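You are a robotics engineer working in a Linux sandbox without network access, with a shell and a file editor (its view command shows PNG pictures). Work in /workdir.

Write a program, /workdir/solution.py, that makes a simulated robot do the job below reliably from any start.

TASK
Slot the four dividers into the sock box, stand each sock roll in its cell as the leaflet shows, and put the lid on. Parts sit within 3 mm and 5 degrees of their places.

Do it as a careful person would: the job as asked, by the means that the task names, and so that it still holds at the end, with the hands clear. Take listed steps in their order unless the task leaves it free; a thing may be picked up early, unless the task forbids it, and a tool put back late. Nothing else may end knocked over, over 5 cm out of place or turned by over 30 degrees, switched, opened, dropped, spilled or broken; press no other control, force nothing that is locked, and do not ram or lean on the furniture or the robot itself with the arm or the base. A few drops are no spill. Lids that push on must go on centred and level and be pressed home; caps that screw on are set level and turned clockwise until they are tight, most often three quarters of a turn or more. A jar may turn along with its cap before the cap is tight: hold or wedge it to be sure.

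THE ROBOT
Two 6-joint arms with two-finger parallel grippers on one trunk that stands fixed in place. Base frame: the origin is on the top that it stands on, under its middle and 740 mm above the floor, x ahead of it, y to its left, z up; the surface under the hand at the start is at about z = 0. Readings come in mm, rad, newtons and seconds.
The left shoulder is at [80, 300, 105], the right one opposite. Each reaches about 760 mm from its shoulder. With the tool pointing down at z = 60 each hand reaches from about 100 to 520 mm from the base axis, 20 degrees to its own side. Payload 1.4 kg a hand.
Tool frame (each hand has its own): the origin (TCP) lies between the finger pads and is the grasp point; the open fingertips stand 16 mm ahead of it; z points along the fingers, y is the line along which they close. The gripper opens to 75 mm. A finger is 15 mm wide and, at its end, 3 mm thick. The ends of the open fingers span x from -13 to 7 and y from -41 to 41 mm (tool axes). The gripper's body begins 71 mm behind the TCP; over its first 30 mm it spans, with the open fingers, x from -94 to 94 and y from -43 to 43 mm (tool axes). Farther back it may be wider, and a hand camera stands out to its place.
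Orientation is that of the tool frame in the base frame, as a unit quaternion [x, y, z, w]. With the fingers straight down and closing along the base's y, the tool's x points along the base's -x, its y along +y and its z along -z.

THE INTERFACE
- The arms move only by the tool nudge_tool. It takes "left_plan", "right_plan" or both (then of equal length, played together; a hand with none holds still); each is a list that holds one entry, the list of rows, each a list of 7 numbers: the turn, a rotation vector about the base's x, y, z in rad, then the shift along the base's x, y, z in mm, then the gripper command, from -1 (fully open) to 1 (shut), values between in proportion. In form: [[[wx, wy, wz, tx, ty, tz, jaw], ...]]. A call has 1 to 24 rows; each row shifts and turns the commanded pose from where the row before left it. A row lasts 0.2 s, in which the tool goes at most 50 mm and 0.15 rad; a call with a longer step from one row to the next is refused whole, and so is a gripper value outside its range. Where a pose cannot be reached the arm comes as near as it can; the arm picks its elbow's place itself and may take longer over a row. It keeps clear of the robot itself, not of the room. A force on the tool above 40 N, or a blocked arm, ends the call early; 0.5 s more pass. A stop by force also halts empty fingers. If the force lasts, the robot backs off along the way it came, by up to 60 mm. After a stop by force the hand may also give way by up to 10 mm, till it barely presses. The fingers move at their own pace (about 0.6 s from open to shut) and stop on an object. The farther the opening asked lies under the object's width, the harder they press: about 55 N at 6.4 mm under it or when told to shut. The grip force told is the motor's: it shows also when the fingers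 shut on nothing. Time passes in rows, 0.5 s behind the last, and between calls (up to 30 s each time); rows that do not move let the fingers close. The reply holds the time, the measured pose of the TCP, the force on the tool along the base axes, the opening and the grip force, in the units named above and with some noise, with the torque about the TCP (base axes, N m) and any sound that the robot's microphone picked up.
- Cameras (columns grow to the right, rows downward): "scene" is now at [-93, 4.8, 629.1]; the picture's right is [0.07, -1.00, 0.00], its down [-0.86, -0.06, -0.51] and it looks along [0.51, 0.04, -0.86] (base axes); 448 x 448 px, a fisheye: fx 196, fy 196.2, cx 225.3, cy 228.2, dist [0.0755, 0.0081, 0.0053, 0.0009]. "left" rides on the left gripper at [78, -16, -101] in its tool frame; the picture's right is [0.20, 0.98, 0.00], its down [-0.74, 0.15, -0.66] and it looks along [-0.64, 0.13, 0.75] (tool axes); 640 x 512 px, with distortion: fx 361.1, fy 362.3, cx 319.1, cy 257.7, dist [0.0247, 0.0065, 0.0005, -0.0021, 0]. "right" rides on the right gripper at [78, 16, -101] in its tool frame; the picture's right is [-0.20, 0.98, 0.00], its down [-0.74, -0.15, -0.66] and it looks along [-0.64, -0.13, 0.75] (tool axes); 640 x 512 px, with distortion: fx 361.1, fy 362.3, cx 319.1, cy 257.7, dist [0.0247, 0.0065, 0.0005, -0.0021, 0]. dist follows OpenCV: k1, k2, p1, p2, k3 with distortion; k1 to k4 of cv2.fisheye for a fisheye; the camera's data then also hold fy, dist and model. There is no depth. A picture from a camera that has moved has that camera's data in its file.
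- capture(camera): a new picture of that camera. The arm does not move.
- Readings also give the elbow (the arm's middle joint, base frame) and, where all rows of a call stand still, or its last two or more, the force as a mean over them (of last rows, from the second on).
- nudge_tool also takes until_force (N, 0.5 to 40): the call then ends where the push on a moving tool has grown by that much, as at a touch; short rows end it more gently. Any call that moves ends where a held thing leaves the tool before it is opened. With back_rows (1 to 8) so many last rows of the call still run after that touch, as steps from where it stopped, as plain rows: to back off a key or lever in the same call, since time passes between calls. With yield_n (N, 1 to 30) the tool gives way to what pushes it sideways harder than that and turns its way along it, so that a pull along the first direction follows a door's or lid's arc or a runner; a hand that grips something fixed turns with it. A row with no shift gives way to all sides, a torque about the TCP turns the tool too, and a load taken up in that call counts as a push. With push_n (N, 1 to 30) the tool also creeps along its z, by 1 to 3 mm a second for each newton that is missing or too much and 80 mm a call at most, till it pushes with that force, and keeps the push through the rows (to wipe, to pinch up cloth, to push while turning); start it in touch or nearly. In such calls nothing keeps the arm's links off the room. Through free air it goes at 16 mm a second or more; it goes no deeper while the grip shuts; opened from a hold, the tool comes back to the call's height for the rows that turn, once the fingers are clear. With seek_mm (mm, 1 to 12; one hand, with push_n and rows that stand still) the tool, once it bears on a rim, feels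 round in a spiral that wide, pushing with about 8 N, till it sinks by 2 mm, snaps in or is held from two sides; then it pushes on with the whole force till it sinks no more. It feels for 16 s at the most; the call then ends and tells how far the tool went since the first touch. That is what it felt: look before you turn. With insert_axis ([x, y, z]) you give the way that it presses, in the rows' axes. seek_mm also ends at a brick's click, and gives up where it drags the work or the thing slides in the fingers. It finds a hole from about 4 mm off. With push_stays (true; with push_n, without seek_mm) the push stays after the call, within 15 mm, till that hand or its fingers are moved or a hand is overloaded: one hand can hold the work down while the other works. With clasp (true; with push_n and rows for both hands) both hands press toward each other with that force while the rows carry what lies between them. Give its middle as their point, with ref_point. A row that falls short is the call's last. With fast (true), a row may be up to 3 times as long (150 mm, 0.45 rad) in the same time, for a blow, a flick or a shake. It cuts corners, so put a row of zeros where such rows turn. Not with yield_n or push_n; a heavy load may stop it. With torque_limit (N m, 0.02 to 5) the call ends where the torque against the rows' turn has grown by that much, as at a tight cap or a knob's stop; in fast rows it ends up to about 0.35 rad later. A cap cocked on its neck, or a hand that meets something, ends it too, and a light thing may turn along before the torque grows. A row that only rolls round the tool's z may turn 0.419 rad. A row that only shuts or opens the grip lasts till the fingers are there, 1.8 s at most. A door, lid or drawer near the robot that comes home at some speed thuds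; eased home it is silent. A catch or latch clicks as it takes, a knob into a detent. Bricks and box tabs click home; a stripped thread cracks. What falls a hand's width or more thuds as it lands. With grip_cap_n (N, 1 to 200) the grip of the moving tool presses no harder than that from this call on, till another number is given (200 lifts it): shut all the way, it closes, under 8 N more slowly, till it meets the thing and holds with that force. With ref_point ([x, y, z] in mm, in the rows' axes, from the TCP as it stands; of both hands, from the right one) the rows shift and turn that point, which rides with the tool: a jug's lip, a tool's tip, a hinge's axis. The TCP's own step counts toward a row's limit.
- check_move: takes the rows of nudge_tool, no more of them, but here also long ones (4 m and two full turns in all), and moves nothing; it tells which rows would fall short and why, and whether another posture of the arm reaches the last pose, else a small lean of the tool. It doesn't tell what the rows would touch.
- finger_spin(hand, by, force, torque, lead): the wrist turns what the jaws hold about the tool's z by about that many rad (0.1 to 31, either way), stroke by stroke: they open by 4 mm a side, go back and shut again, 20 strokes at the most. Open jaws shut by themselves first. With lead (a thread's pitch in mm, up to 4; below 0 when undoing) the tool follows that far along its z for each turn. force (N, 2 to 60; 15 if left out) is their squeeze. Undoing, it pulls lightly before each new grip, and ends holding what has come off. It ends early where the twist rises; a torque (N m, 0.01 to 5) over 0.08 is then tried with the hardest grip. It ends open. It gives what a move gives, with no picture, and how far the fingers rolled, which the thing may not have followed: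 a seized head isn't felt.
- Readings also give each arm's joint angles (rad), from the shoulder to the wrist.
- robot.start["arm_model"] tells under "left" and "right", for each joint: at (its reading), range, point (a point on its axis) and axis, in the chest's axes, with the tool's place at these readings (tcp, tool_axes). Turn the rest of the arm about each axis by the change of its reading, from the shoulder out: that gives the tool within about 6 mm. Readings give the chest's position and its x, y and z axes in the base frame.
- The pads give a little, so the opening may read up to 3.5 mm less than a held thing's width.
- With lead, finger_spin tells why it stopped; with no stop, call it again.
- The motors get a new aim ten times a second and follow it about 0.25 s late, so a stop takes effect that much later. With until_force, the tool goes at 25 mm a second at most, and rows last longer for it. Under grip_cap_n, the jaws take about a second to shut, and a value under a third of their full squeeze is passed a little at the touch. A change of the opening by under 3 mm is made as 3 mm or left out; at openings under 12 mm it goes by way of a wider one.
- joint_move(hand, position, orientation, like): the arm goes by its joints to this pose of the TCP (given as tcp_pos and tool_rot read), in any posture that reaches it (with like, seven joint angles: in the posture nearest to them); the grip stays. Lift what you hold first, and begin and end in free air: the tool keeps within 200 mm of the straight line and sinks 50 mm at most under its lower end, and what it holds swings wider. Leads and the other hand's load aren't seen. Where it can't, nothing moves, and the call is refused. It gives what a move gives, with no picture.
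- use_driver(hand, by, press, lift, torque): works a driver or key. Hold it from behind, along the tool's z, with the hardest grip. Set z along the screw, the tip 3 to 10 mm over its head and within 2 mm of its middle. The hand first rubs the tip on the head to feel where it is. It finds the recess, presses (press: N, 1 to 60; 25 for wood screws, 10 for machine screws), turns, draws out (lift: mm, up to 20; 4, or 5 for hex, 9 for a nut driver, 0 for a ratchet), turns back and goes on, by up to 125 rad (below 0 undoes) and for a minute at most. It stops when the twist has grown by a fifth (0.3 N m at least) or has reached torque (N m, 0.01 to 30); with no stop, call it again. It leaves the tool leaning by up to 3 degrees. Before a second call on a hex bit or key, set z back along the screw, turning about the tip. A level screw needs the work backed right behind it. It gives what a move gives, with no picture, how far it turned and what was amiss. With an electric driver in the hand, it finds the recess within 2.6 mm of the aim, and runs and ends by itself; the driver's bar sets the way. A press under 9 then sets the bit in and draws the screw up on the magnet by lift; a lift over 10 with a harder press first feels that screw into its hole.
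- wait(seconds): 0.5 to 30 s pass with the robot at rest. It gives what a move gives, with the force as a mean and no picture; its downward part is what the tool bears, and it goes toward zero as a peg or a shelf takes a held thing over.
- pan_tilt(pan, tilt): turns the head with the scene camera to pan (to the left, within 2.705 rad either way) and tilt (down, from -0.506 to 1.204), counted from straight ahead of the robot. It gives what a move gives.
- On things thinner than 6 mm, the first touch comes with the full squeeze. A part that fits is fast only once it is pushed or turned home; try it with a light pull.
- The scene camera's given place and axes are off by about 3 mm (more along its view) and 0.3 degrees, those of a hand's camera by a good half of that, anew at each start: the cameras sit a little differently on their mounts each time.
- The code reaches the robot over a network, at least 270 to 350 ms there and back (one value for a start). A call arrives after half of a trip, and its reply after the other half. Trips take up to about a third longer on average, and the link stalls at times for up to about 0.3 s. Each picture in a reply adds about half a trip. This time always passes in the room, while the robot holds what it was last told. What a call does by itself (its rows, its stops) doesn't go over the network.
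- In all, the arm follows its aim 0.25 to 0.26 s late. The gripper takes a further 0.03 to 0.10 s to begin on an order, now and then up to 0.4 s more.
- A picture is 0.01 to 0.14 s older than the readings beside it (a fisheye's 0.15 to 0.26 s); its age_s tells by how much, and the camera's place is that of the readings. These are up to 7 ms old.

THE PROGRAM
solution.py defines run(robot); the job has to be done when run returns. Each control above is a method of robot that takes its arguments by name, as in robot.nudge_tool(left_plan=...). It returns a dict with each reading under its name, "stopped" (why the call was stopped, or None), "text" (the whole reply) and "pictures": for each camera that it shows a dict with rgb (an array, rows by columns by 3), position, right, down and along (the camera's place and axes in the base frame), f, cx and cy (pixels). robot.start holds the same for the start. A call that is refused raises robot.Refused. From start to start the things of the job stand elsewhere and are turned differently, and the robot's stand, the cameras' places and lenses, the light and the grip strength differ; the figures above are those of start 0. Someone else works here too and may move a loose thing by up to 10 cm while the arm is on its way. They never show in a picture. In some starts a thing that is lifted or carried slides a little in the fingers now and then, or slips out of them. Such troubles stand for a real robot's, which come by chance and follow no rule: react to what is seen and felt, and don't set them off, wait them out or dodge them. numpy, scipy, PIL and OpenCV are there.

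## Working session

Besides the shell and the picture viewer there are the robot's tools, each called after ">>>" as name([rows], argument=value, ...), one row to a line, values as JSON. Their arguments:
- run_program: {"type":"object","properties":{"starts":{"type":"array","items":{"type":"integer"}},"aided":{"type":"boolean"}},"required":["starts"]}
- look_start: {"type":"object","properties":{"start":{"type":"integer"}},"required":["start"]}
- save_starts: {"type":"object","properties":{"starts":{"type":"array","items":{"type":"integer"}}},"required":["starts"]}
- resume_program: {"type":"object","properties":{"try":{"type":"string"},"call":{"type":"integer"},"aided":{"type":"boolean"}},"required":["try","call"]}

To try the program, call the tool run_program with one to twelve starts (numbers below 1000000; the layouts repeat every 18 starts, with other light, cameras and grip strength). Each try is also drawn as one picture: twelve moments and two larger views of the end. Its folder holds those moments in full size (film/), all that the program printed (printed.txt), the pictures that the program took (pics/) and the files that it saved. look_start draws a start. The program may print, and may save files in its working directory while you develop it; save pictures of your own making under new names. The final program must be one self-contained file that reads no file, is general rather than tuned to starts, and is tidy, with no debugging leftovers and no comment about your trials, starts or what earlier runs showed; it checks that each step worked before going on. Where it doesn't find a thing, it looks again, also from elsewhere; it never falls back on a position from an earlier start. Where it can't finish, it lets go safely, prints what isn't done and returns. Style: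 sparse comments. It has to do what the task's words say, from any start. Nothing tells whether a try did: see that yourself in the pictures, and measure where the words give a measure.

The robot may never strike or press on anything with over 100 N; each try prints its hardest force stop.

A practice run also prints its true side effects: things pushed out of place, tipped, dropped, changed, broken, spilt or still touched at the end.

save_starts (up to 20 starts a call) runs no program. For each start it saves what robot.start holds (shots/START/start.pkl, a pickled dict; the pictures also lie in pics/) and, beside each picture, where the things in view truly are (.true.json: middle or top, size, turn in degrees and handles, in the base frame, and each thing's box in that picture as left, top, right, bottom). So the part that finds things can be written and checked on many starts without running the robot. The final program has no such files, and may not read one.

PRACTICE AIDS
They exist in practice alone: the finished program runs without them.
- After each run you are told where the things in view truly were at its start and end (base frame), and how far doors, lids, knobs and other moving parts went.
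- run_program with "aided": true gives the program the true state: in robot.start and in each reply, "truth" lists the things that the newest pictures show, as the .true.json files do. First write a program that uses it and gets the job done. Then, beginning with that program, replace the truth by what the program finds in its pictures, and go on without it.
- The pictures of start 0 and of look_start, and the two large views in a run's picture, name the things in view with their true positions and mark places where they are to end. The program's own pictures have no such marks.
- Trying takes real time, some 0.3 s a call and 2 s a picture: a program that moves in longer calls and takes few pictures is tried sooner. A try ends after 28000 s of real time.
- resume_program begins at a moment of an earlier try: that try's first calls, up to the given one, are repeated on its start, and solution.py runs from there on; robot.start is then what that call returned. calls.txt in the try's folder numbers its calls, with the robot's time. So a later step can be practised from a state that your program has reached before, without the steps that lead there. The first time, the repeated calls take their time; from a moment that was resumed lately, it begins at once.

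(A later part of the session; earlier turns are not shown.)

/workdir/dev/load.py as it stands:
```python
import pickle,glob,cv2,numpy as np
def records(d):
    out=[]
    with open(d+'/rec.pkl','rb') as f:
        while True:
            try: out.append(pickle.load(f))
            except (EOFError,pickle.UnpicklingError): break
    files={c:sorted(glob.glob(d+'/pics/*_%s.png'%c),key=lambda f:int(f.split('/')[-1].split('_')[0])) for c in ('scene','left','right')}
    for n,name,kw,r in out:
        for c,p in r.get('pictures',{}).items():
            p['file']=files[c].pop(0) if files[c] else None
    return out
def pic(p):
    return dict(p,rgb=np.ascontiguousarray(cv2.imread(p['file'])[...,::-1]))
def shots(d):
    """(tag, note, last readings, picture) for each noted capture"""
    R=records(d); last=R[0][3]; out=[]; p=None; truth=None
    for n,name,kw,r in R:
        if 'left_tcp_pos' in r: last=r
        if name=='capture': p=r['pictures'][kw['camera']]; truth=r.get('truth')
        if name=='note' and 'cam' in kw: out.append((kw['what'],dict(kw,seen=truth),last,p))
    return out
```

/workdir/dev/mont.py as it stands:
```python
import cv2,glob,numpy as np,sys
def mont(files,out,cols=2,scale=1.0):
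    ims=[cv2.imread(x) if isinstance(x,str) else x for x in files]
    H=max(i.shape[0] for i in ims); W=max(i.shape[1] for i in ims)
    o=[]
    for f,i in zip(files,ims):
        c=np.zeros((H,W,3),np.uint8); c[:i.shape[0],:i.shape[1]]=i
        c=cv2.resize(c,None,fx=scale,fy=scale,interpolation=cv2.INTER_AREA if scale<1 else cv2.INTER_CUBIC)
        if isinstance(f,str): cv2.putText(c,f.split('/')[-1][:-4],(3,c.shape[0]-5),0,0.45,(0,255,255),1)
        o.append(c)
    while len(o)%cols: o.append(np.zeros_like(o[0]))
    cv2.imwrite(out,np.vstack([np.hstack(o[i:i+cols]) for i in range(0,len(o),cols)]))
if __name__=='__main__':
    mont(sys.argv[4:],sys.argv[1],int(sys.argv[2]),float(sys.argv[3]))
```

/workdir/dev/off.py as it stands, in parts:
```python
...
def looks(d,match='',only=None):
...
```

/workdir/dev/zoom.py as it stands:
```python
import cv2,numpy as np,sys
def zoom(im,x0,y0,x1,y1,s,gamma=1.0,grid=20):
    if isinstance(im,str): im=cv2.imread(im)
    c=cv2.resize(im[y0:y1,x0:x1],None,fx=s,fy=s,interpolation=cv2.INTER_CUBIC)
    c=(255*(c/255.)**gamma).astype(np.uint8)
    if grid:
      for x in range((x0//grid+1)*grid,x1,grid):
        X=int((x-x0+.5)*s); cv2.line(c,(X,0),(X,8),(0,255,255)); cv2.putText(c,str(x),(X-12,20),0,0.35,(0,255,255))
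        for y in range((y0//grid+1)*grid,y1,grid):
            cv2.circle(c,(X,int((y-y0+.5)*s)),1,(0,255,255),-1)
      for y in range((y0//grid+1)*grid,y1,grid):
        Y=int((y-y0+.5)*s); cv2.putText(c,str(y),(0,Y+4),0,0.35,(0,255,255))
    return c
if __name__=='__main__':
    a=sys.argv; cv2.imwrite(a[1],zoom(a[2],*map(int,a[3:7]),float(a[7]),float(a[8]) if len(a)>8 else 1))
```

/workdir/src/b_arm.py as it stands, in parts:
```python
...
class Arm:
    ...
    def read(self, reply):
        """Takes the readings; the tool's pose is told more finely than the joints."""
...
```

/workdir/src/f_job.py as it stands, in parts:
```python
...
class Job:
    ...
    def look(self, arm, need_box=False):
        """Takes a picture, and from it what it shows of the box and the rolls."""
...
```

```bash
cd /workdir && cat src/c_view.py; cat dev/t91.py; cat dev/t90.py; cat dev/dbg.py; ls runs 2>/dev/null | tail -5; ls
```

```text
# ---------------------------------------------------------------- pictures

class View:
    """A picture with its lens; T is the camera's frame."""

    def __init__(self, picture, table=100.0):
        self.rgb = cv2.GaussianBlur(np.asarray(picture['rgb'], np.float32), (0, 0), 0.6) + 4
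        self.size = np.array(self.rgb.shape[1::-1])
        self.f, self.c = np.array([picture['f'], picture.get('fy', picture['f'])]), np.array([picture['cx'], picture['cy']])
        self.k = np.r_[picture.get('dist', []), np.zeros(5)]
        self.fisheye = picture.get('model') == 'fisheye'
        self.T = frame(picture['position'], Rot.from_matrix(np.array([picture[a] for a in ('right', 'down', 'along')]).T).as_matrix())
        self.free = np.ones(self.rgb.shape[:2], np.uint8)
        self.balance(table)

    def balance(self, table):
        """Measures colours against the table's: tone holds the logs of brightness, red to green and blue to green."""
        r, g, b = np.moveaxis(self.rgb / np.float32(table), -1, 0)
        self.light = (r + g + 0.5 * b) / 2.5
        self.channels = np.stack([r - b, self.light, 4 * r - 5.8 * g + 1.8 * b], -1)
        self.tone = np.log(np.stack([np.cbrt(r * g * b), r / g, b / g], -1))
        warm = self.tone[..., 1] - self.tone[..., 2]
        self.wood = np.clip((warm - 0.25) / 0.25, 0, 1) * (self.tone[..., 1] < 0.75 * warm) * (self.tone[..., 1] > 0.1)

    def pixels(self, P):
        """Pixels of points in the camera's frame."""
        x, y, z = np.moveaxis(P, -1, 0)
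        k = self.k
        if self.fisheye:
            r = np.hypot(x, y) + 1e-9
            t = np.minimum(np.arctan2(r, z), 1.5)
            s = t * np.polyval([*k[3::-1], 1], t * t) / r
            return np.stack([x * s, y * s], -1) * self.f + self.c
        z = np.maximum(z, 0.3 * np.hypot(x, y) + 1e-6)
        x, y = x / z, y / z
        r2 = x * x + y * y
        s = np.polyval([k[4], k[1], k[0], 1], np.minimum(r2, 2))
        return np.stack([x * s + 2 * k[2] * x * y + k[3] * (r2 + 2 * x * x), y * s + 2 * k[3] * x * y + k[2] * (r2 + 2 * y * y)], -1) * self.f + self.c

    def project(self, P):
        return self.pixels(apply(inv(self.T), P))

    def at(self, image, uv):
        flat = uv.reshape(-1, uv.shape[-2], 2).astype(np.float32)
        return cv2.remap(image, flat, None, cv2.INTER_LINEAR).reshape(uv.shape[:-1] + image.shape[2:])

    def sample(self, image, P):
        """An image's values at points of the room, and whether these are in sight."""
        uv = self.project(P)
        return self.at(image, uv), self.at(self.free, uv) > 0

    def hide(self, P, pad=3):
        """Marks the outline of points in the camera's frame as covered."""
        if not self.fisheye:
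            a, b = P[P[:, 2] > 5, None], P[P[:, 2] <= 5]
            P = np.r_[a[:, 0], (a + (b - a) * (a[..., 2:] - 5) / (a[..., 2:] - b[:, 2:])).reshape(-1, 3)]
            if not len(P):
                return
            area, P = cv2.intersectConvexConvex(cv2.convexHull(np.float32(P[:, :2] / P[:, 2:])), np.float32([[-1, -1], [1, -1], [1, 1], [-1, 1]]))
            if area <= 0:
                return
            P = np.c_[P[:, 0], np.ones(len(P))]
        hull = cv2.convexHull(self.pixels(P).round().astype(np.int32))
        cv2.fillConvexPoly(self.free, hull, 0)
        cv2.polylines(self.free, [hull], True, 0, 2 * pad + 1)

    def cover(self, solids, pad=1):
        for solid in solids:
            self.hide(apply(inv(self.T), solid.hull()), pad)


WARM, LIGHT, RED, ANY = range(4)  # oak is the warmest thing in sight, walnut the reddest


def edge(a, b, side, channel, step=5.0, weight=1.0):
    """Rows of point, tangent, the side on which the channel is higher, that channel and a weight."""
    a, b = np.asarray(a, float), np.asarray(b, float)
    n = max(1, round(np.linalg.norm(b - a) / step))
    return np.c_[a + np.outer((np.arange(n) + 0.5) / n, b - a), np.tile([*unit(b - a), *side, channel, weight], (n, 1))]


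def sides(half):
    """Outward normal, tangent, distance and half length of a rectangle's sides."""
    return [(s * u, t, a, b) for u, t, (a, b) in ((X, Y, half), (Y, X, half[::-1])) for s in (1, -1)]


def profiles(view, E, T, reach):
    """Contrast across each edge point in sight, and how its pixel moves across the edge with a twist of T."""
    P = apply(T, E[:, :3])
    uv = view.pixels(P)
    keep = (P[:, 2] > 20) & (uv > 3).all(1) & (uv < view.size - 4).all(1)
    E, P, uv = E[keep], P[keep], uv[keep]
    if not len(E):
        return E, uv, np.zeros((0, 2 * reach + 1)), np.zeros(0, bool), np.zeros((0, 6))
    t = unit(view.pixels(P + E[:, 3:6] @ T[:3, :3].T) - uv)
    n = t @ [[0, 1], [-1, 0]]
    n *= np.where(((view.pixels(P + E[:, 6:9] @ T[:3, :3].T) - uv) * n).sum(1) < 0, -1, 1)[:, None]
    across = uv[:, None] + np.arange(-reach - 1, reach + 2)[:, None] * n[:, None]
    value = sum(view.at(view.channels, across + s * t[:, None]) for s in (-2, 0, 2)) / 3
    g = (value[:, 2:] - value[:, :-2]) / (uniform_filter1d(value[..., 1], 9, axis=1)[:, 1:-1, None] + 0.1)
    g = np.choose(E[:, 9:10].astype(int), [*np.moveaxis(g, 2, 0), np.linalg.norm(g[..., :2], axis=2)])
    free = view.at(view.free, across[:, 1:-1]) > 0
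    J = np.stack([((view.pixels(apply(T @ twist(d), E[:, :3])) - uv) * n).sum(1) / d.sum() for d in np.diag([1e-4] * 3 + [0.02] * 3)], 1)
    return E, uv, g * free, free.all(1), J


class Fit:
    """Fits a model's edges, from the frame T with the covariance C; model(eye) lists the edges seen from eye."""

    def __init__(self, view, model, T, C, search=50):
        self.T, self.C, self.hits, self.share, self.strain, self.good = T, C, 0, 0.0, 0.0, False
        start, prior, d = inv(view.T) @ T, np.linalg.inv(C), np.zeros(6)

        def look(reach):
            T = start @ twist(d)
            return profiles(view, model(inv(T)[:3, 3]), T, reach)

        if search:
            E, _, g, _, J = look(search)
            if len(E) < 8:
                return
            rng, S, strength = np.random.default_rng(0), 1.5 * C, np.tanh(np.maximum(g, 0) / 0.1).astype(np.float32)
            for blur in np.geomspace(max(search / 8, 1.5), 1, 8):
                soft = cv2.GaussianBlur(strength, (0, 1), blur) * np.sqrt(blur) * E[:, 10:11]
                D = rng.multivariate_normal(d, S, 1200, method='cholesky')
                k = np.clip((D @ J.T).round().astype(int) + search, 0, 2 * search)
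                best = D[np.argsort(0.5 * ((D @ prior) * D).sum(1) - soft[np.arange(len(E)), k].sum(1))[:60]]
                d, S = best[:20].mean(0), 1.3 * np.cov(best.T) + 1e-4 * C
        for reach in (2, 2, 2) if view.fisheye else (6, 4, 3, 3, 2):
            E, uv, g, free, J = look(reach + 1)
            if free.sum() < 8:
                return
            k = 1 + np.argmax(g[:, 1:-1] * np.exp(-0.25 * np.linspace(-1, 1, 2 * reach + 1) ** 2), 1)
            a, b, c = (g[np.arange(len(g)), k + i] for i in (-1, 0, 1))
            good = free & (b > 0.025) & (b >= np.maximum(a, c))
            off = k - reach - 1 + np.clip(0.5 * (a - c) / np.minimum(a - 2 * b + c, -1e-6), -0.5, 0.5)
            step = np.zeros(6)
            for _ in range(6):
                w = good * E[:, 10] * np.minimum(b / 0.1, 1) ** 2 / (1 + ((off - J @ step) / (0.3 * reach)) ** 2) ** 2 / 0.8 ** 2
                H = J.T @ (J * w[:, None])
                step = np.linalg.solve(H + prior, J.T @ (w * off) - prior @ d)
            d = untwist(twist(d) @ twist(step))
        self.edges, self.uv, self.free, self.hit = E, uv, free, good & (np.abs(off - J @ step) < 1)
        self.T, self.C, self.d, self.H = T @ twist(d), np.linalg.inv(H + prior), d, H
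        self.pull = (H + prior) @ d
        self.hits, self.share, self.strain = self.hit.sum(), self.hit.sum() / free.sum(), d @ prior @ d
exec(open('/workdir/dev/off.py').read())
import re
for d in sorted(glob.glob('runs/041_*')+glob.glob('runs/038_*')):
    L=open(d+'/log.txt').read()
    first={}
    for n,tag,job,arm in looks(d,'trace'):
        part=[p for p in job.parts if getattr(p,'fallen',0)][0]
        if not np.isclose(part.T[2,3],6): continue
        v=job.look(arm); T=levelled(part.T); rng=np.random.default_rng(0)
        model=divider_edges(part.name,True); fits=[]
        for z in (4,31,55,80):
            for k in range(8):
                g=shifted(T,Z*z)@upright(rng.normal(0,6,3)*[1,1,0],rng.normal(0,0.08))
                f=Fit(v,model,g,spread([1,2,3],[8,6,2]),30); f2=Fit(v,model,f.T,spread([0.5,1,1],[3,2,1]),10); fits.append(f2)
        fits.sort(key=lambda f:-f.hits)
        true=[(t['centre'],t['yaw'],t['tilt']) for t in job.truth if part.name in t['name'] and np.linalg.norm(np.subtract(t['centre'],T[:3,3])[:2])<60]
        b=fits[0]; o=[f for f in fits if np.linalg.norm((f.T-b.T)[:3,3])>10]
        print(d[-3:],n,part.name,b.hits,'%.2f'%b.share,apply(b.T,Z*24),'yaw %.1f tilt %.1f'%(yaw_of(b.T)/DEG,np.arccos(b.T[2,2])/DEG),true,'| next',o and (o[0].hits,round(o[0].share,2),apply(o[0].T,Z*24)),len(fits)-len(o))
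exec(open('/workdir/dev/env.py').read())
import os
for d in sorted(glob.glob('runs/0*')):
    if not os.path.exists(d+'/log.txt') or 'left the tool' not in open(d+'/log.txt').read(): continue
    R=records(d); prev=None
    for i,(n,name,kw,r) in enumerate(R):
        if r.get('stopped') and 'left the tool' in r['stopped']:
            h='left' if 'left hand' in r['stopped'] else 'right'
            p=np.array(r[h+'_tcp_pos'])
            def near(tr): return [(t['name'],t['centre'],t['yaw'],t['tilt']) for t in sorted(tr or [],key=lambda t:np.linalg.norm(np.subtract(t['centre'],p)[:2]))[:2] ]
            rows=np.array(kw[h+'_plan'][0]); k=int(r['stopped'].split('row ')[1].split()[0])
            print(d,n,h,'tcp',p.round(),'step',rows[max(k-2,0),3:6],near(R[i+2][3].get('truth')))
            for m,nm,kk,rr in R[i+1:i+12]:
                if nm=='capture' and rr.get('truth'): print('      ',m,near(rr['truth'])); break


import sys as _sys, copy as _copy, traceback as _tb
np.set_printoptions(precision=1, suppress=True, linewidth=220)
_os.makedirs('dbg', exist_ok=True)
_LOG = open('log.txt', 'w')
def log(*a):
    print(*a, file=_LOG); _LOG.flush()
def _where(k=2):
    f, out = _sys._getframe(k), []
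    while f is not None:
        if f.f_code.co_name in ('slot', 'slotted', 'stands', 'cover', 'covers', 'take', 'calibrate', 'read_leaflet', 'find_dividers', 'find_rolls', 'carry', 'drag', 'pick_lid', 'recover', 'lift', 'grasp', 'relay', 'withdraw', 'rescue', 'trace', 'landings'): out.append('%s:%d' % (f.f_code.co_name, f.f_lineno))
        f = f.f_back
    return '/'.join(out[::-1])
def _dump(job, name, light=False, **extra):
    def plain(o, drop=()): return {k: v for k, v in o.__dict__.items() if k not in ('robot', 'edges', 'kin', 'held', 'arms', 'parts', 'left', 'right', 'fixtures', 'fix', 'stand') + drop}
    S = dict(job=plain(job, ('top', 'hints', 'unseen') if light else ()), things=[(type(t).__name__, plain(t)) for t in job.parts], fixtures=[s.__dict__ for s in job.fixtures],
             arms=[(plain(a, ('reply',) if light else ()), a.kin.__dict__, job.parts.index(a.held) if a.held in job.parts else None) for a in job.arms], **extra)
    try: _pickle.dump(S, open(name, 'wb'))
    except Exception as e: log('DUMP FAILED', e)
def _restore(name, robot):
    S = _pickle.load(open(name, 'rb'))
    def make(c, d):
        o = c.__new__(c); o.__dict__.update(d); return o
    job = make(Job, S['job']); job.robot = robot; job.fixtures = [make(Solid, d) for d in S['fixtures']]
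    job.parts = [make(globals()[c], d) for c, d in S['things']]
    for t in job.parts:
        if isinstance(t, Divider): t.edges = Divider(t.name, t.T).edges
    job.arms = []
    for d, k, h in S['arms']:
        a = make(Arm, d); a.kin = make(Kinematics, k); a.robot = robot; a.stand = [post(a.kin.base, 61, 120), block(frame(a.kin.base - Y * 50 * a.side), [45, 61], 48)]; a.__dict__.setdefault("barred", []); a.held = None if h is None else job.parts[h]; job.arms.append(a)
    job.left, job.right = job.arms
    return job, S
_views = []
_U = np.array([DEG] * 3 + [1] * 3)
def _draw():
    while _views:
        n, tag, v = _views.pop(0)
        im = (255 * (np.clip(v.rgb[..., ::-1], 0, 255) / 255) ** 0.8).astype(np.uint8).copy()
        for k, f in enumerate(getattr(v, 'fits', [])):
            if hasattr(f, 'uv'):
                for u, hh, vv in zip(f.uv, f.hit, f.free):
                    if vv: cv2.circle(im, tuple(int(x) for x in u.round()), 1, ((0, 255, 0) if f.model is box_edges else (255, 255, 0)) if hh else (0, 0, 255), -1)
        for r in getattr(v, 'rolls', []): cv2.circle(im, tuple(int(x) for x in v.project(r.T[:3, 3] + Z * ROLL_H)), 3, (255, 0, 255), -1)
        cv2.putText(im, '%d %s' % (n, tag), (5, 500), 0, 0.6, (255, 255, 255), 2)
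        cv2.imwrite('dbg/%03d.jpg' % n, im)
_fit = Fit.__init__
def _dbg_fit(f, view, model, *a, **k):
    _fit(f, view, model, *a, **k); f.model = model
    view.__dict__.setdefault('fits', []).append(f)
    if _QUIET: view.fits.pop()
    elif model is not box_edges and not view.fisheye:
        log('     fit %s: hits %d share %.2f strain %.1f d' % (_where(), f.hits, f.share, f.strain), getattr(f, 'd', np.zeros(6)) / _U, 'sd', np.sqrt(np.diag(f.C)) / _U)
Fit.__init__ = _dbg_fit
_look, _alook = Job.look, Arm.look
def _dbg_alook(self, *a):
    self._v = v = _alook(self, *a); return v
def _dbg_look(self, arm, *a, **k):
    _draw()
    n, tag = self.robot._n + 1, _where()
    _dump(self, 'dbg/%03d.pkl' % n, True, tag=tag, hand=arm.name)
    before = arm.pose()
    Arm.look = _dbg_alook
    try: return _look(self, arm, *a, **k)
    finally:
        v = arm.__dict__.pop('_v', None)
        if v:
            _views.append((n, tag, v)); f = (getattr(v, 'fits', None) or [None])[0]
            log('%3d %-5s %-30s' % (n, arm.name, tag), 'box %s hits %3d share %.2f strain %4.1f' % ('ok' if f.good else '--', f.hits, f.share, f.strain) if f else '', 'moved', (arm.pose() - before)[:3, 3], 'tcp', arm.pose()[:3, 3], 'w %.1f' % arm.width, 'rolls', len(self.loose(Roll)))
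Job.look = _dbg_look
_settle = Arm.settle
def _dbg_settle(self, goal, *a, **k):
    n = self.robot._n; e0 = untwist(inv(self.pose()) @ goal)
    _settle(self, goal, *a, **k)
    log('     settle %s calls %d from' % (_where(), self.robot._n - n), e0 / _U, 'to', untwist(inv(self.pose()) @ goal) / _U, 'F', self.force)
Arm.settle = _dbg_settle
_glide = Arm.glide
def _dbg_glide(self, goal, *a, **k):
    _glide(self, goal, *a, **k)
    log('     glide %d %s z %.1f left' % (self.robot._n, _where(), goal[2, 3]), untwist(inv(self.pose()) @ goal) / _U, 'F', self.force)
Arm.glide = _dbg_glide
_sink = Arm.sink
def _dbg_sink(self, *a, **k):
    r = _sink(self, *a, **k); log('     sink %s left %.1f' % (_where(), r), 'F', self.force); return r
Arm.sink = _dbg_sink
_choose = Job.choose
def _dbg_choose(self, arm, thing, *a, **k):
    t0 = _time.process_time(); r = _choose(self, arm, thing, *a, **k)
    if r[1] is None: log('     choose', arm.name, thing, thing.T[:3, 3], 'none')
    else:
        def yl(T): return '(yaw %.0f lean %.0f)' % (np.arctan2(-T[0, 1], T[1, 1]) / DEG, np.arccos(np.clip(-T[2, 2], -1, 1)) / DEG)
        log('     choose', arm.name, thing, thing.T[:3, 3], 'cost %.0f' % r[0], r[1][:3, 3], yl(thing.T @ r[1]), yl(r[2] @ r[1]), 't %.1f' % (_time.process_time() - t0))
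    return r
Job.choose = _dbg_choose
def _wrap_check(name):
    f = getattr(Job, name)
    def g(self, arm, part):
        r = f(self, arm, part); e = untwist(inv(self.box @ part.seat) @ part.T) / _U
        log('CHECK', self.robot._n, part, r, (part.T - self.box @ part.seat)[:3, 3], e[:3]); return r
    setattr(Job, name, g)
for _n in ('slotted', 'stands', 'covers'): _wrap_check(_n)
_complain = Job.complain
def _dbg_complain(self, t):
    _complain(self, t); _draw(); _dump(self, 'dbg/trouble_%03d.pkl_' % self.robot._n)
    log('TROUBLE', self.robot._n, repr(t), '/'.join('%s:%d' % (f.name, f.lineno) for f in _tb.extract_tb(t.__traceback__) if 'dbg' not in f.name))
Job.complain = _dbg_complain
def checkpoint(job, step):
    _draw(); _dump(job, 'cp_%03d.pkl' % job.robot._n, step=step); log('CHECKPOINT call', job.robot._n, 'step', step, 'cpu %.0f' % _time.process_time())
_search = Arm.search
def _dbg_search(self, a, b, free):
    t0 = _time.process_time()
    try: r = None; r = _search(self, a, b, free); return r
    finally: log('SEARCH', _where(), self.name, a, b, 'vias', r and len(r), 'cpu %.1f' % (_time.process_time() - t0))
Arm.search = _dbg_search
_QUIET = []
_trace = Job.trace
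def _dbg_trace(self, arm, part):
    t0, T0 = _time.process_time(), part.T
    _view = Job.view
    def view(*a, **k):
        _QUIET.clear(); v = _view(*a, **k); _QUIET.append(1); return v
    Job.view = view
    try: _trace(self, arm, part)
    finally:
        Job.view = _view; _QUIET.clear()
        name = {'Lid': 'lid', 'Divider': part.name + ' divider', 'Roll': part.name + ' sock'}[type(part).__name__]
        true = [(t['centre'], t['yaw'], t['tilt']) for t in arm.reply.get('truth') or [] if name in t['name']]
        half = {'Lid': 17.5, 'Divider': 24, 'Roll': 32}[type(part).__name__]
        log('TRACE', self.robot._n, part, 'from', T0[:3, 3], '%.0f' % (yaw_of(T0) / DEG), 'to', apply(part.T, Z * half), 'yaw %.1f tilt %.1f' % (yaw_of(part.T) / DEG, np.arccos(min(part.T[2, 2], 1)) / DEG), 'true', true, 'cpu %.1f' % (_time.process_time() - t0))
Job.trace = _dbg_trace
_DROP = dict(rows=None)
_send = Arm.send
def _dbg_send(self, aims):
    if not self.held or _DROP['rows'] is None or self.opening > 0: return _send(self, aims)
    j = _DROP['rows']; _DROP['rows'] -= len(aims)
    if j >= len(aims): return _send(self, aims)
    _DROP['rows'] = None
    rows = []
    for k, T in enumerate(self.kin.chain(aims[:j + 3])[0]):
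        turn, shift = rotvec(T[:3, :3] @ self.sent[:3, :3].T).round(4), (T - self.sent)[:3, 3].round(1)
        self.sent = frame(self.sent[:3, 3] + shift, rot(turn) @ self.sent[:3, :3])
        rows.append([*turn.tolist(), *shift.tolist(), float(1 - (self.held.width + 14) * (k >= j) / 37.5)])
    self.aim = aims[:j + 3][-1]
    rows += [[0] * 6 + rows[-1][6:]] * 3 + [[0] * 6 + [1]] * 5
    for part in (rows[:-20], rows[-20:]):
        for i in range(0, len(part), 24): self.read(self.robot.nudge_tool(**{self.name + '_plan': [part[i:i + 24]]}))
    log('DROP', self.robot._n, self.held, _where(), 'w', self.width, 'step %.0f' % np.linalg.norm(rows[min(j, len(rows) - 1)][3:6]), (self.pose() @ self.hold)[:3, 3])
    raise Trouble('forced drop')
Arm.send = _dbg_send
042_start126
042_start127
042_start128
042_start129
042_start130
__pycache__
dev
mk.sh
old
pics
runs
shots
solution.py
src
start0
```

```bash
cd /workdir && cat dev/off.py dev/env.py; ls runs; grep -h TRACE runs/04[02]_*/log.txt | grep -v roll | cut -c1-260
```

```text
"""Offline access to the looks of a run."""
exec(open('/workdir/dev/env.py').read())
import os
_src=open('/workdir/dev/dbg.py').read(); _pickle=pickle
exec(_src[_src.index('def _restore'):_src.index('_views = []')])
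class Rb:
    def __init__(s,p): s.p=p
    def capture(s,camera): return dict(pictures={camera:pic(s.p)})
def looks(d,match='',only=None):
    R={n:r for n,name,kw,r in records(d) if name=='capture'}
    cp=sorted(glob.glob(d+'/cp_*.pkl'))
    full=pickle.load(open(cp[0],'rb'))['job'] if cp else {}
    for f in sorted(glob.glob(d+'/dbg/[0-9]*.pkl'),key=lambda f:int(os.path.basename(f)[:-4])):
        n=int(os.path.basename(f)[:-4]); S=pickle.load(open(f,'rb'))
        if match in S['tag'] and n in R and (only is None or n in only):
            p=R[n]['pictures'][S['hand']]
            job,S=_restore(f,Rb(p))
            for k in ('top','hints','unseen'):
                if k in full: setattr(job,k,full[k].copy())
            job.truth=R[n].get('truth'); job.file=p['file']
            yield n,S['tag'],job,[a for a in job.arms if a.name==S['hand']][0]
def marks(v,fits,box=None,k=3,gamma=0.8):
    im=(255*(np.clip(v.rgb[...,::-1],0,255)/255)**gamma).astype(np.uint8).copy()
    x0,y0,x1,y1=box or (0,0,640,512); im=cv2.resize(im[y0:y1,x0:x1],None,fx=k,fy=k,interpolation=cv2.INTER_CUBIC)
    for f in fits:
        if hasattr(f,'uv'):
            for u,hh,vv in zip(f.uv,f.hit,f.free):
                cv2.circle(im,tuple(int(x) for x in ((u-[x0,y0]+.5)*k-.5).round()),1,((255,255,0) if hh else (0,0,255)) if vv else (255,0,0),-1)
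    return im
import sys,glob,pickle,json,time
sys.path.insert(0,'/workdir/dev')
for _f in sorted(glob.glob('/workdir/src/[a-y]_*.py')): exec(compile(open(_f).read(),_f,'exec'))
from load import *
from mont import mont
from zoom import zoom
np.set_printoptions(precision=2,suppress=True,linewidth=190)
020_start25
020_start27
020_start29
021_start24
022_start36
022_start37
022_start38
022_start39
022_start40
022_start42
022_start44
022_start46
023_start36
024_start36
025_start43
025_start45
025_start47
025_start48
025_start49
025_start50
025_start51
025_start52
025_start53
025_start56
025_start57
025_start62
026_start36
027_start51
028_start63
028_start64
030_start34
030_start41
030_start51
030_start52
030_start53
030_start56
031_start16
032_start0
033_start12
033_start2
033_start7
034_start66
034_start70
034_start71
034_start74
034_start77
034_start88
035_start88
036_start72
036_start73
036_start75
036_start76
036_start78
036_start79
036_start80
036_start81
036_start82
036_start83
036_start84
036_start85
037_start100
037_start101
037_start103
037_start106
037_start108
037_start86
037_start87
037_start89
037_start92
037_start93
037_start95
037_start96
038_start92
039_start106
040_start109
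040_start110
040_start111
040_start112
040_start113
040_start115
040_start116
040_start117
041_start118
041_start119
041_start120
041_start121
041_start122
041_start123
042_start125
042_start126
042_start127
042_start128
042_start129
042_start130
TRACE 42 box lid from [332.8 283.4   6. ] -0 to [352.7 298.6  99.6] yaw -2.4 tilt 0.2 true [([345.0, 295.0, 98.0], 87.0, 0)] cpu 5.1
TRACE 46 box lid from [331.4 185.1   6. ] -0 to [318.6 227.7  99. ] yaw -6.9 tilt 0.1 true [([313.0, 223.0, 98.0], -97.0, 0)] cpu 5.1
TRACE 41 box lid from [337. 283.   6.] 0 to [337.  283.   23.5] yaw 0.2 tilt 0.0 true [([370.0, 317.0, 96.0], -90.0, 3)] cpu 5.4
TRACE 50 box lid from [337. 283.   6.] 0 to [380.5 319.   98.5] yaw 0.1 tilt 2.8 true [([370.0, 317.0, 96.0], -90.0, 3)] cpu 4.8
TRACE 59 long divider from [363.8 286.3   0. ] 90 to [356.  289.2  37.7] yaw 89.1 tilt 3.2 true [([362.0, 280.0, 30.0], -90.0, 0), ([327.0, 594.0, 24.0], -91.0, 0)] cpu 7.6
TRACE 80 long divider from [357.2 288.7  13.7] 89 to [369.5 289.1  24.4] yaw 89.1 tilt 1.7 true [([362.0, 281.0, 30.0], -90.0, 0), ([327.0, 594.0, 24.0], -91.0, 0)] cpu 7.1
TRACE 180 long divider from [291.1 287.1   0. ] 87 to [289.  289.3  31.4] yaw 80.8 tilt 1.3 true [([364.0, 279.0, 30.0], -90.0, 0), ([288.0, 282.0, 30.0], -99.0, 0)] cpu 6.8
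TRACE 274 short divider from [365.2 322.9   0. ] 4 to [365.2 322.9  24. ] yaw 3.8 tilt 0.0 true [([327.0, 254.0, 62.0], 165.0, 87), ([228.0, 590.0, 32.0], -90.0, 0)] cpu 6.2
TRACE 285 short divider from [365.2 322.9   0. ] 4 to [365.2 322.9  24. ] yaw 3.8 tilt 0.0 true [([327.0, 254.0, 62.0], 165.0, 87), ([228.0, 590.0, 32.0], -90.0, 0)] cpu 6.6
TRACE 296 short divider from [365.2 322.9   0. ] 4 to [365.2 322.9  24. ] yaw 3.8 tilt 0.0 true [([327.0, 254.0, 62.0], 165.0, 87), ([228.0, 590.0, 32.0], -90.0, 0)] cpu 6.9
TRACE 307 short divider from [365.2 322.9   0. ] 4 to [365.2 322.9  24. ] yaw 3.8 tilt 0.0 true [([327.0, 254.0, 62.0], 165.0, 87), ([228.0, 590.0, 32.0], -90.0, 0)] cpu 6.5
TRACE 56 long divider from [369.8 282.6   0. ] -90 to [373.  283.5  27.4] yaw -90.7 tilt 0.6 true [([343.0, 561.0, 24.0], -97.0, 0), ([362.0, 280.0, 30.0], 90.0, 0)] cpu 7.8
TRACE 152 long divider from [295.1 281.    0. ] 90 to [296.9 282.   30.7] yaw 90.0 tilt 4.5 true [([289.0, 279.0, 30.0], -90.0, 0), ([363.0, 279.0, 30.0], 90.0, 0)] cpu 7.2
TRACE 281 short divider from [359.2 176.2   0. ] -13 to [359.2 176.2  24. ] yaw -13.0 tilt 0.0 true [([320.0, 141.0, 2.0], 161.0, 90), ([228.0, 590.0, 32.0], -90.0, 0)] cpu 6.3
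TRACE 58 long divider from [360.5  79.7   0. ] -90 to [359.9  85.2  31.1] yaw -89.3 tilt 0.8 true [([324.0, 433.0, 24.0], -89.0, 0), ([362.0, 79.0, 30.0], 90.0, 0)] cpu 7.5
TRACE 154 long divider from [286.4  80.2   0. ] -75 to [287.9  80.9  29.4] yaw -74.2 tilt 0.5 true [([288.0, 81.0, 30.0], 105.0, 0), ([362.0, 79.0, 30.0], 90.0, 0)] cpu 6.9
TRACE 253 short divider from [325.   36.8   0. ] 0 to [322.6  37.9  32.7] yaw -0.1 tilt 0.9 true [([194.0, 390.0, 32.0], -90.0, 0), ([325.0, 36.0, 30.0], 180.0, 2)] cpu 6.6
TRACE 57 long divider from [364.  279.7   0. ] -75 to [362.1 271.8  34.3] yaw -74.8 tilt 1.3 true [([329.0, 642.0, 24.0], -87.0, 0), ([362.0, 279.0, 30.0], 105.0, 0)] cpu 7.3
TRACE 158 long divider from [288.9 278.4   0. ] 90 to [292.4 281.6  26.5] yaw 90.7 tilt 1.1 true [([288.0, 280.0, 30.0], -90.0, 0), ([362.0, 281.0, 30.0], 90.0, 0)] cpu 7.3
TRACE 252 short divider from [326.3 234.8   0. ] -3 to [326.5 234.5  53.9] yaw -2.1 tilt 2.6 true [([325.0, 235.0, 53.0], 178.0, 2), ([228.0, 590.0, 32.0], -90.0, 0)] cpu 5.6
TRACE 339 short divider from [326.8 324.    0. ] 0 to [325.5 321.6  32.9] yaw 0.4 tilt 1.2 true [([326.0, 237.0, 30.0], 180.0, 0), ([325.0, 325.0, 30.0], -180.0, 0)] cpu 6.4
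TRACE 46 long divider from [355.2 624.2   0. ] 86 to [358.3 625.5  24.2] yaw 85.7 tilt 1.1 true [([354.0, 619.0, 24.0], -94.0, 0), ([316.0, 610.0, 24.0], -88.0, 0)] cpu 7.3
TRACE 78 long divider from [363.5 285.6   0. ] 88 to [354.9 286.6  39.4] yaw 84.2 tilt 3.1 true [([361.0, 281.0, 30.0], -98.0, 0), ([316.0, 610.0, 24.0], -88.0, 0)] cpu 7.3
TRACE 180 long divider from [289.6 285.7   0. ] 90 to [294.3 286.6  26.7] yaw 90.0 tilt 5.5 true [([362.0, 279.0, 30.0], -90.0, 0), ([288.0, 281.0, 30.0], -90.0, 0)] cpu 7.2
TRACE 283 short divider from [367.3 348.1   0. ] 6 to [367.3 348.1  24. ] yaw 6.2 tilt 0.0 true [([321.0, 270.0, 76.0], 179.0, 39), ([228.0, 590.0, 32.0], -90.0, 0)] cpu 6.6
TRACE 294 short divider from [367.3 348.1   0. ] 6 to [367.3 348.1  24. ] yaw 6.2 tilt 0.0 true [([321.0, 270.0, 76.0], 179.0, 39), ([228.0, 590.0, 32.0], -90.0, 0)] cpu 7.4
TRACE 305 short divider from [367.3 348.1   0. ] 6 to [367.3 348.1  24. ] yaw 6.2 tilt 0.0 true [([321.0, 270.0, 76.0], 179.0, 39), ([228.0, 590.0, 32.0], -90.0, 0)] cpu 6.5
TRACE 316 short divider from [367.3 348.1   0. ] 6 to [367.3 348.1  24. ] yaw 6.2 tilt 0.0 true [([321.0, 270.0, 76.0], 179.0, 39), ([228.0, 590.0, 32.0], -90.0, 0)] cpu 6.7
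```

```bash
cd /workdir && cat src/d_find.py | sed -n 1,140p
```

```text
# ---------------------------------------------------------------- finding things

# Tones of the socks, as View.tone measures them.
SOCKS = {'black': (-0.8, 0.02, 0.02), 'grey': (-0.02, 0.01, 0.0), 'white': (0.45, 0.03, -0.04),
         'blue': (-0.31, -0.28, 0.43), 'green': (-0.41, -0.4, -0.34), 'teal': (-0.27, -0.62, 0.01),
         'red': (-0.41, 0.79, -0.04), 'yellow': (0.0, 0.17, -0.87), 'pink': (0.22, 0.38, 0.11)}
MAP_X, MAP_Y = np.arange(-240, 960, 4.0), np.arange(-640, 1000, 4.0)
MAP = grid(MAP_X, MAP_Y).reshape(len(MAP_X), len(MAP_Y), 2)


def level(P, z):
    return np.concatenate([P[..., :2], np.full(P.shape[:-1] + (1,), z)], -1)


def outline(half, z, step=12.0):
    return np.concatenate([edge(u * a - t * b + z * Z, u * a + t * b + z * Z, u, 0, step)[:, :3] for u, t, a, b in sides(half)])


def match(view, image, inside, outside, yaws=(0.0,), hidden=0.5):
    """For each yaw, a map of the table: the image's mean at a shape's inside points less that at its outside points."""
    points = np.r_[inside, outside]
    weights = np.r_[np.full(len(inside), 1 / len(inside)), np.full(len(outside), -1 / len(outside))]
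    half = int(np.linalg.norm(points[:, :2], axis=1).max() / 4) + 1
    score = np.zeros((len(yaws), *MAP.shape[:2]), np.float32)
    for z in np.unique(points[:, 2]):
        value, free = view.sample(image, level(MAP, z))
        plane, on = np.float32((value - hidden) * free), points[:, 2] == z
        for k, yaw in enumerate(yaws):
            kernel = np.zeros((2 * half + 1,) * 2, np.float32)
            np.add.at(kernel, tuple(((points[on] @ rot(Z * yaw).T)[:, :2] / 4).round().astype(int).T + half), weights[on])
            score[k] += cv2.filter2D(plane, -1, kernel, borderType=cv2.BORDER_CONSTANT)
    return score


def best_match(score, yaws):
    k, i, j = np.unravel_index(score.argmax(), score.shape)
    return upright([*MAP[i, j], 0], yaws[k]), score.max()


def flat(turn, shift, rise=0.5):
    """Covariance for a thing that stands on the table."""
    return np.diag(np.array([0.1 * DEG, 0.1 * DEG, turn * DEG, shift, shift, rise]) ** 2)


def levelled(T, z=0.0):
    return upright([T[0, 3], T[1, 3], z], yaw_of(T))


def box_outline(eye):
    return np.concatenate([edge(u * a - t * (b - 5) + Z * z, u * a + t * (b - 5) + Z * z, -u, WARM, 8)
                           for u, t, a, b in sides(BOX) for z in [RIM if eye @ u < a else 0]])


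def find_box(view):
    yaws = np.arange(-90, 90, 4) * DEG
    T, score = best_match(match(view, view.wood, np.r_[outline(BOX - 7, 0), outline(BOX - 7, RIM), outline(BOX / 2, RIM)],
                                np.r_[outline(BOX + 45, 0), outline(BOX + 25, RIM)], yaws), yaws)
    fit = Fit(view, box_outline, T, flat(3, 8), 8)
    if score > 0.4 and fit.share > 0.5:
        T = levelled(fit.T)
        return T if T[:3, 0] @ T[:3, 3] > 0 else T @ upright([0, 0, 0], np.pi)


def frame_edges(eye, bar, z):
    """Both borders of the lit top of a wooden frame as big as the box."""
    return np.concatenate([edge(u * (a - d) - t * (b - d - 3) + Z * z, u * (a - d) + t * (b - d - 3) + Z * z, u * s, channel)
                           for u, t, a, b in sides(BOX) for d, s, channel in ((0, -1, WARM if eye @ u < a else LIGHT), (bar, 1, LIGHT))])


def box_edges(eye):
    return frame_edges(eye, WALL, RIM)


def lid_edges(eye):
    """The lid's frame has its origin under the plug. Of the knob, its foot shows and the far side of its top."""
    def arc(radius, z, angles, channel, weight):
        P = ring(radius, z, 36)[angles] @ rot(Z * np.arctan2(eye[1], eye[0])).T
        return [edge(a, b, -level(a, 0), channel, weight=weight) for a, b in zip(P, P[1:])]

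    return np.concatenate([frame_edges(eye, LID_BAR, LID_TOP), *arc(9, LID_TOP - 1, range(-7, 8), WARM, 1),
                           *arc(KNOB_R - 0.8, KNOB_TOP - 0.8, range(13, 24), ANY, 0.5)])


def find_lid(view):
    yaws = np.arange(-90, 90, 3) * DEG
    T, score = best_match(match(view, view.wood, outline(BOX - LID_BAR / 2, LID_TOP),
                                np.r_[outline(BOX - 35, LID_TOP), outline(BOX + 14, LID_TOP)], yaws), yaws)
    fit = Fit(view, lid_edges, T, flat(2, 5), 4)
    if score > 0.35 and fit.share > 0.4:
        return levelled(fit.T)


def sheet_edges(eye):
    """The leaflet's frame has its origin at the middle of its lower edge, z up the sheet and y to its left."""
    w, h = SHEET[0] / 2, SHEET[1]
    return np.r_[edge(-Y * w, Y * w, Z, LIGHT), edge(Z * h - Y * w, Z * h + Y * w, -Z, LIGHT),
                 edge(Y * w, Y * w + Z * h, -Y, LIGHT), edge(-Y * w, Z * h - Y * w, Y, LIGHT)]


def find_sheet(view, box):
    lean = frame(R=rot(Y * SHEET_LEAN))
    inside = apply(lean, np.r_[grid([0], np.arange(-200, 201, 20), [9]), grid([0], [-203, 203], [40, 80, 120])])
    outside = np.r_[grid([-12], np.arange(-200, 201, 20), [0]), apply(lean, grid([0], [-222, 222], [9, 40, 80, 120]))]
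    yaws = yaw_of(box) + np.arange(-40, 41, 2) * DEG
    score = match(view, np.clip((view.light - 1.1) / 0.4, 0, 1) * (view.wood < 0.5), inside, outside, yaws)
    T, score = best_match(score * (apply(inv(box), level(MAP, 0))[..., 0] > BOX[0]), yaws)
    C = adjoint(inv(lean)) @ flat(1.5, 5) @ adjoint(inv(lean)).T + np.diag([0, 2 * DEG, 0, 0, 0, 0]) ** 2
    fit = Fit(view, sheet_edges, T @ lean, C, 6)
    if score > 0.4:
        return fit.T


def spirals(view, T, reach):
    """Centres, scores and tones of the socks' spirals in the plane of T, the best first."""
    x, y = np.mgrid[-19:20, -19:20]
    r, angle = np.hypot(x, y), np.arctan2(y, x)
    window = np.clip((18 - r) / 3, 0, 1) * np.clip(r / 3, 0, 1)
    window /= window.sum()
    wave = np.exp(1j * (r * 2 * np.pi / SPIRAL - angle))
    sectors = window * np.maximum(np.cos(angle - np.arange(8)[:, None, None] * np.pi / 4), 0) ** 2 * 4
    axis = np.arange(-reach - 19, reach + 20)
    tone, free = view.sample(view.tone, apply(T, grid(axis, axis, [0])).reshape(len(axis), len(axis), 3))
    detail = np.clip(tone[..., 0] - cv2.GaussianBlur(tone[..., 0], (0, 0), 2.5), -0.15, 0.15) * free
    power, seen = (fftconvolve(a, window, 'valid') for a in (detail ** 2, free * 1.0))
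    answer = fftconvolve(detail, (window * wave)[::-1, ::-1], 'valid')
    score = np.abs(answer) / np.sqrt(power + 0.015 ** 2) * (seen > 0.8)
    found = []
    for i, j in np.argwhere((score == maximum_filter(score, 35)) & (score > 0.3)):
        if min(i, j) > 0 and max(i, j) < 2 * reach:
            patch = np.s_[i:i + 39, j:j + 39]
            fine = [0.5 * (a - c) / (a - 2 * b + c) for a, b, c in (score[i - 1:i + 2, j], score[i, j - 1:j + 2])]
            match = (sectors * detail[patch] * (wave * np.conj(answer[i, j])).real).sum((1, 2)) / abs(answer[i, j])
            even = np.sort(match / np.sqrt((sectors * detail[patch] ** 2).sum((1, 2)) + 0.015 ** 2))[:4].mean()
            if even > 0.2:
                found.append((apply(T, np.r_[np.array([i, j]) - reach + fine, 0]), even, np.median(tone[patch][(r < 17) & free[patch]], 0)))
    return sorted(found, key=lambda f: -f[1])
```

```bash
cd /workdir && sed -n 140,260p src/d_find.py; cat > dev/t92.py <<'E'
exec(open('/workdir/dev/off.py').read())
cases=[]
for d in sorted(glob.glob('runs/040_*')+glob.glob('runs/042_*')):
    L=list(looks(d,'landings'))
    for (n,tag,job,arm),(n2,tag2,job2,arm2) in zip(L[::2],L[1::2]):
        parts=[p for p in job.parts if getattr(p,'fallen',None) is not None]
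        part=parts[0]
        name='lid' if isinstance(part,Lid) else part.name+' divider'
        true=min([t for t in job2.truth if name in t['name']],key=lambda t:np.linalg.norm(np.subtract(t['centre'],part.fallen[:3,3])[:2]))
        box=[t for t in job2.truth if t['name'].endswith('box')]
        print(d,n,n2,part,true['centre'],true['yaw'],true['tilt'],box and box[0]['centre'],job2.box[:3,3])
        if true['tilt']<30: cases.append((d[-3:],n,type(part).__name__,part.name,part.fallen,job2.box,job.look(arm),job2.look(arm2),true,box and box[0]['centre']))
for c in cases:
    for v in c[6:8]: v.__dict__.pop('rolls',None)
import copy
pickle.dump([(c[:6],[v.__dict__ for v in c[6:8]],c[8:]) for c in cases],open('/tmp/land.pkl','wb'))
E
python3 dev/t92.py; ls -la /tmp/land.pkl
```

```text
def tone_gap(tone, name):
    """How far a tone lies from a sock's, in standard deviations."""
    want = np.array(SOCKS[name])
    return np.linalg.norm((tone - want) / np.r_[0.2, np.full(2, 0.04 + 0.1 * np.linalg.norm(want[1:]))], axis=-1)


def table_top(view, limit, known):
    """A map of the table within a limiting map: the hull of the places known to be on it, and of the grey patches that they touch."""
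    tone, free = view.sample(view.tone, level(MAP, 0))
    grey = np.uint8((np.abs(tone) < [0.3, 0.05, 0.05]).all(-1) & free & limit)
    label = cv2.connectedComponents(cv2.erode(grey, np.ones((7, 7))))[1]
    hull = cv2.convexHull(cv2.findNonZero(np.uint8(np.isin(label, label[known & (label > 0)]) | known)))
    return cv2.erode(cv2.fillConvexPoly(np.zeros_like(grey), hull, 1), np.ones((5, 5))) > 0


def roll_hints(view):
    """A map of how likely the scene picture makes a roll. Grey shows by its shaded foot, white by its top."""
    shade, maps = view.tone[..., 0], []
    plain = (np.abs(view.tone[..., 1:]) < 0.09).all(-1)
    bare = plain & (np.abs(shade + 0.12) < 0.33)
    for name, tone in SOCKS.items():
        if name == 'grey':
            around = cv2.medianBlur(np.uint8(np.clip(128 + 100 * shade, 0, 255)), 31) / 100 - 1.28
            like = np.clip(cv2.GaussianBlur(np.abs(shade - around), (0, 0), 1.5) / 0.15, 0, 1) * plain * (np.abs(shade + 0.2) < 0.45)
        else:
            lit = view.tone + np.clip(tone[0] - shade, 0, 0.1 if name == 'white' else 0.7)[..., None] * X
            like = np.clip(3.5 - tone_gap(lit, name), 0, 1) * ~bare
        heights = {'grey': (-8, 12), 'white': (52, 64)}.get(name, (4, 32, 60))
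        inside, outside = np.concatenate([ring(r, z, 8) for r in (8, 17) for z in heights]), np.r_[ring(42, heights[0]), ring(42, heights[-1])]
        maps.append(match(view, np.float32(np.maximum(like, 0.15 * ~bare)), inside, outside, hidden=0.2)[0])
    return np.max(maps, 0)


def rack_hints(view):
    """A map of how much wood stands about each place."""
    return match(view, view.wood, np.concatenate([ring(r, TALL / 2, r // 3) for r in (30, 60, 90, 120)]), ring(220, 0, 40), hidden=0)[0]


def divider_edges(kind, held=False, above=-1.0):
    """The divider's frame has its origin at the middle of its lower edge."""
    x, y, c, channel = LENGTH[kind] / 2, THICK[kind] / 2, CHAMFER, ANY if held else WARM if kind == 'long' else RED
    corners = np.array([[x - c, 0, TALL], [c - x, 0, TALL], [-x, 0, TALL - c], [-x, 0, c], [c - x, 0, 0], [x - c, 0, 0], [x, 0, c], [x, 0, TALL - c]])
    ahead = np.roll(corners, -1, 0)
    normals = unit(np.cross(Y, ahead - corners))

    def model(eye):
        E, seen = [], ((eye - corners) * normals).sum(1) > 0
        for k, (a, b, n) in enumerate(zip(corners, ahead, normals)):
            if held or n[2] > -0.5:
                for t in (Y, -Y):
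                    if seen[k] != (eye @ t > y):
                        E.append(edge(a + t * y, b + t * y, -n - t, channel, 3))
                    elif seen[k] and n[2] > 0.9:
                        E.append(edge(a + t * y, b + t * y, -t, LIGHT, 3))
            if seen[k] != seen[k - 1]:
                E.append(edge(a - Y / 2, a + Y / 2, -n - normals[k - 1], channel, weight=4))
            elif seen[k] and abs(a[0]) == x:
                E.append(edge(a - Y / 2, a + Y / 2, Z, LIGHT, weight=3))
        E = np.concatenate(E)
        return E[E[:, 2] > above - 0.5]
    return model


def find_dividers(views, T, clear):
    """Kinds and frames of the dividers that stand about the frame T, roughly along its x, where clear(points) holds."""
    along, across, slopes = np.arange(-260, 261, 2.0), np.arange(-220, 221.0), np.arange(-0.5, 0.5, 0.008)
    ridges, tones = [], []
    for z in TALL + np.array([0, 4, 8]):
        P = apply(T, grid(along, across, [z])).reshape(len(along), len(across), 3)
        total = count = tone = 0
        for view in views:
            value, free = view.sample(view.channels, P)
            value = cv2.GaussianBlur(value, (0, 0), 0.7, sigmaY=1.5)
            beside = np.maximum(np.roll(value, 4, 1), np.roll(value, -4, 1))
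            ridge = (value - beside)[..., [WARM, RED]].max(-1) / (value[..., LIGHT] + 0.2)
            free = cv2.erode(np.uint8(free), np.ones((3, 9)))
            total += free * (np.clip(ridge / 0.12, 0, 1) * (value[..., WARM] > 0.2 * value[..., LIGHT]) * clear(P) - 0.35)
            count, tone = count + free, tone + value * free[..., None]
        ridges.append(np.float32(total / np.maximum(count, 1)))
        tones.append(tone)
    found = []
    while len(found) < 6:
        best = (0,)
        for k, ridge in enumerate(ridges):
            for slope in slopes:
                straight = cv2.warpAffine(ridge, np.array([[1, 2 * slope, along[0] * slope], [0, 1, 0]]), ridge.shape[::-1], flags=17)
                sums = np.cumsum(straight, 0)
                sums = sums[110:] - sums[:-110]
                i, j = np.unravel_index(sums.argmax(), sums.shape)
                best = max(best, (sums[i, j], k, slope, i, j))
        if best[0] < 20:
            break
        _, k, slope, i, j = best
        line = np.arange(len(along)), np.clip(j + along * slope, 0, len(across) - 1).round().astype(int)
        tone = (tones[k][line] * np.maximum(ridges[k][line], 0)[:, None])[i:i + 110].sum(0)
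        kind = 'short' if tone[RED] > tone[WARM] else 'long'
        n = round(LENGTH[kind] / 2 / np.hypot(1, slope))
        sums = np.convolve(ridges[k][line], np.ones(n), 'same')
        x = np.average(along, weights=np.exp(sums - sums.max()))
        found.append((kind, T @ upright([x, across[j] + x * slope, 4 * k], np.arctan(slope))))
        for ridge in ridges:
            ridge[(np.abs(across - across[j] - along[:, None] * slope) < 16) & (np.abs(along - x) < n + 30)[:, None]] = -0.35
    return found


def read_panel(view, sheet):
    """The leaflet's view from above: names of the rolls by cell, back row first and from the left."""
    fit = Fit(view, sheet_edges, sheet, spread(2, 8), 40)
    discs = PANEL + grid([0], [0], [24.5, 0, -24.5])[:, None] + grid([0], [29.3, 0, -29.3], [0])
    tone, free = view.sample(view.tone, apply(fit.T, discs.reshape(9, 1, 3) + ring(5.5, 0)[:, ::-1]))
    tone = np.median(tone, 1) - [np.median(tone[..., 0]) + 0.15, 0.05, -0.08]
    cost = np.array([tone_gap(tone / 0.65, name) for name in SOCKS]).T
    cells, names = linear_sum_assignment(cost ** 2)
    if fit.share > 0.5 and free.all() and cost[cells, names].max() < 5:
        return [list(SOCKS)[k] for k in names]
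runs/042_start125 57 59 long divider [362.0, 280.0, 30.0] -90.0 0 [325.0, 280.0, 40.0] [327.26 285.95   0.  ]
runs/042_start125 78 80 long divider [362.0, 281.0, 30.0] -90.0 0 [325.0, 280.0, 40.0] [327.26 285.95   0.  ]
runs/042_start125 178 180 long divider [288.0, 282.0, 30.0] -99.0 0 [326.0, 280.0, 40.0] [327.26 285.95   0.  ]
runs/042_start125 272 274 short divider [327.0, 254.0, 62.0] 165.0 87 [326.0, 280.0, 40.0] [327.26 285.95   0.  ]
runs/042_start125 283 285 short divider [327.0, 254.0, 62.0] 165.0 87 [326.0, 280.0, 40.0] [327.26 285.95   0.  ]
runs/042_start125 294 296 short divider [327.0, 254.0, 62.0] 165.0 87 [326.0, 280.0, 40.0] [327.26 285.95   0.  ]
runs/042_start125 305 307 short divider [327.0, 254.0, 62.0] 165.0 87 [326.0, 280.0, 40.0] [327.26 285.95   0.  ]
runs/042_start126 54 56 long divider [362.0, 280.0, 30.0] 90.0 0 [325.0, 280.0, 40.0] [332.26 281.22   0.  ]
runs/042_start126 150 152 long divider [289.0, 279.0, 30.0] -90.0 0 [326.0, 280.0, 40.0] [332.26 281.22   0.  ]
runs/042_start126 279 281 short divider [320.0, 141.0, 2.0] 161.0 90 [380.0, 353.0, 40.0] [386.56 354.64   0.  ]
runs/042_start127 56 58 long divider [362.0, 79.0, 30.0] 90.0 0 [325.0, 80.0, 40.0] [323.76  80.93   0.  ]
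runs/042_start127 152 154 long divider [288.0, 81.0, 30.0] 105.0 0 [325.0, 80.0, 40.0] [323.76  80.93   0.  ]
runs/042_start127 251 253 short divider [325.0, 36.0, 30.0] 180.0 2 [325.0, 80.0, 40.0] [323.76  80.93   0.  ]
runs/042_start128 55 57 long divider [362.0, 279.0, 30.0] 105.0 0 [325.0, 280.0, 40.0] [326.67 278.81   0.  ]
runs/042_start128 156 158 long divider [288.0, 280.0, 30.0] -90.0 0 [325.0, 280.0, 40.0] [326.67 278.81   0.  ]
runs/042_start128 250 252 short divider [325.0, 235.0, 53.0] 178.0 2 [325.0, 280.0, 40.0] [326.67 278.81   0.  ]
runs/042_start128 337 339 short divider [325.0, 325.0, 30.0] -180.0 0 [325.0, 280.0, 40.0] [326.67 278.81   0.  ]
runs/042_start130 44 46 long divider [354.0, 619.0, 24.0] -94.0 0 [325.0, 280.0, 40.0] [326.71 285.84   0.  ]
runs/042_start130 76 78 long divider [361.0, 281.0, 30.0] -98.0 0 [325.0, 280.0, 40.0] [326.71 285.84   0.  ]
runs/042_start130 178 180 long divider [288.0, 281.0, 30.0] -90.0 0 [325.0, 280.0, 40.0] [326.71 285.84   0.  ]
runs/042_start130 281 283 short divider [321.0, 270.0, 76.0] 179.0 39 [320.0, 281.0, 40.0] [326.71 285.84   0.  ]
runs/042_start130 292 294 short divider [321.0, 270.0, 76.0] 179.0 39 [320.0, 281.0, 40.0] [326.71 285.84   0.  ]
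runs/042_start130 303 305 short divider [321.0, 270.0, 76.0] 179.0 39 [320.0, 281.0, 40.0] [326.71 285.84   0.  ]
runs/042_start130 314 316 short divider [321.0, 270.0, 76.0] 179.0 39 [320.0, 281.0, 40.0] [326.71 285.84   0.  ]
-rw-r--r-- 1 agent agent 452240613 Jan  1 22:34 /tmp/land.pkl
```

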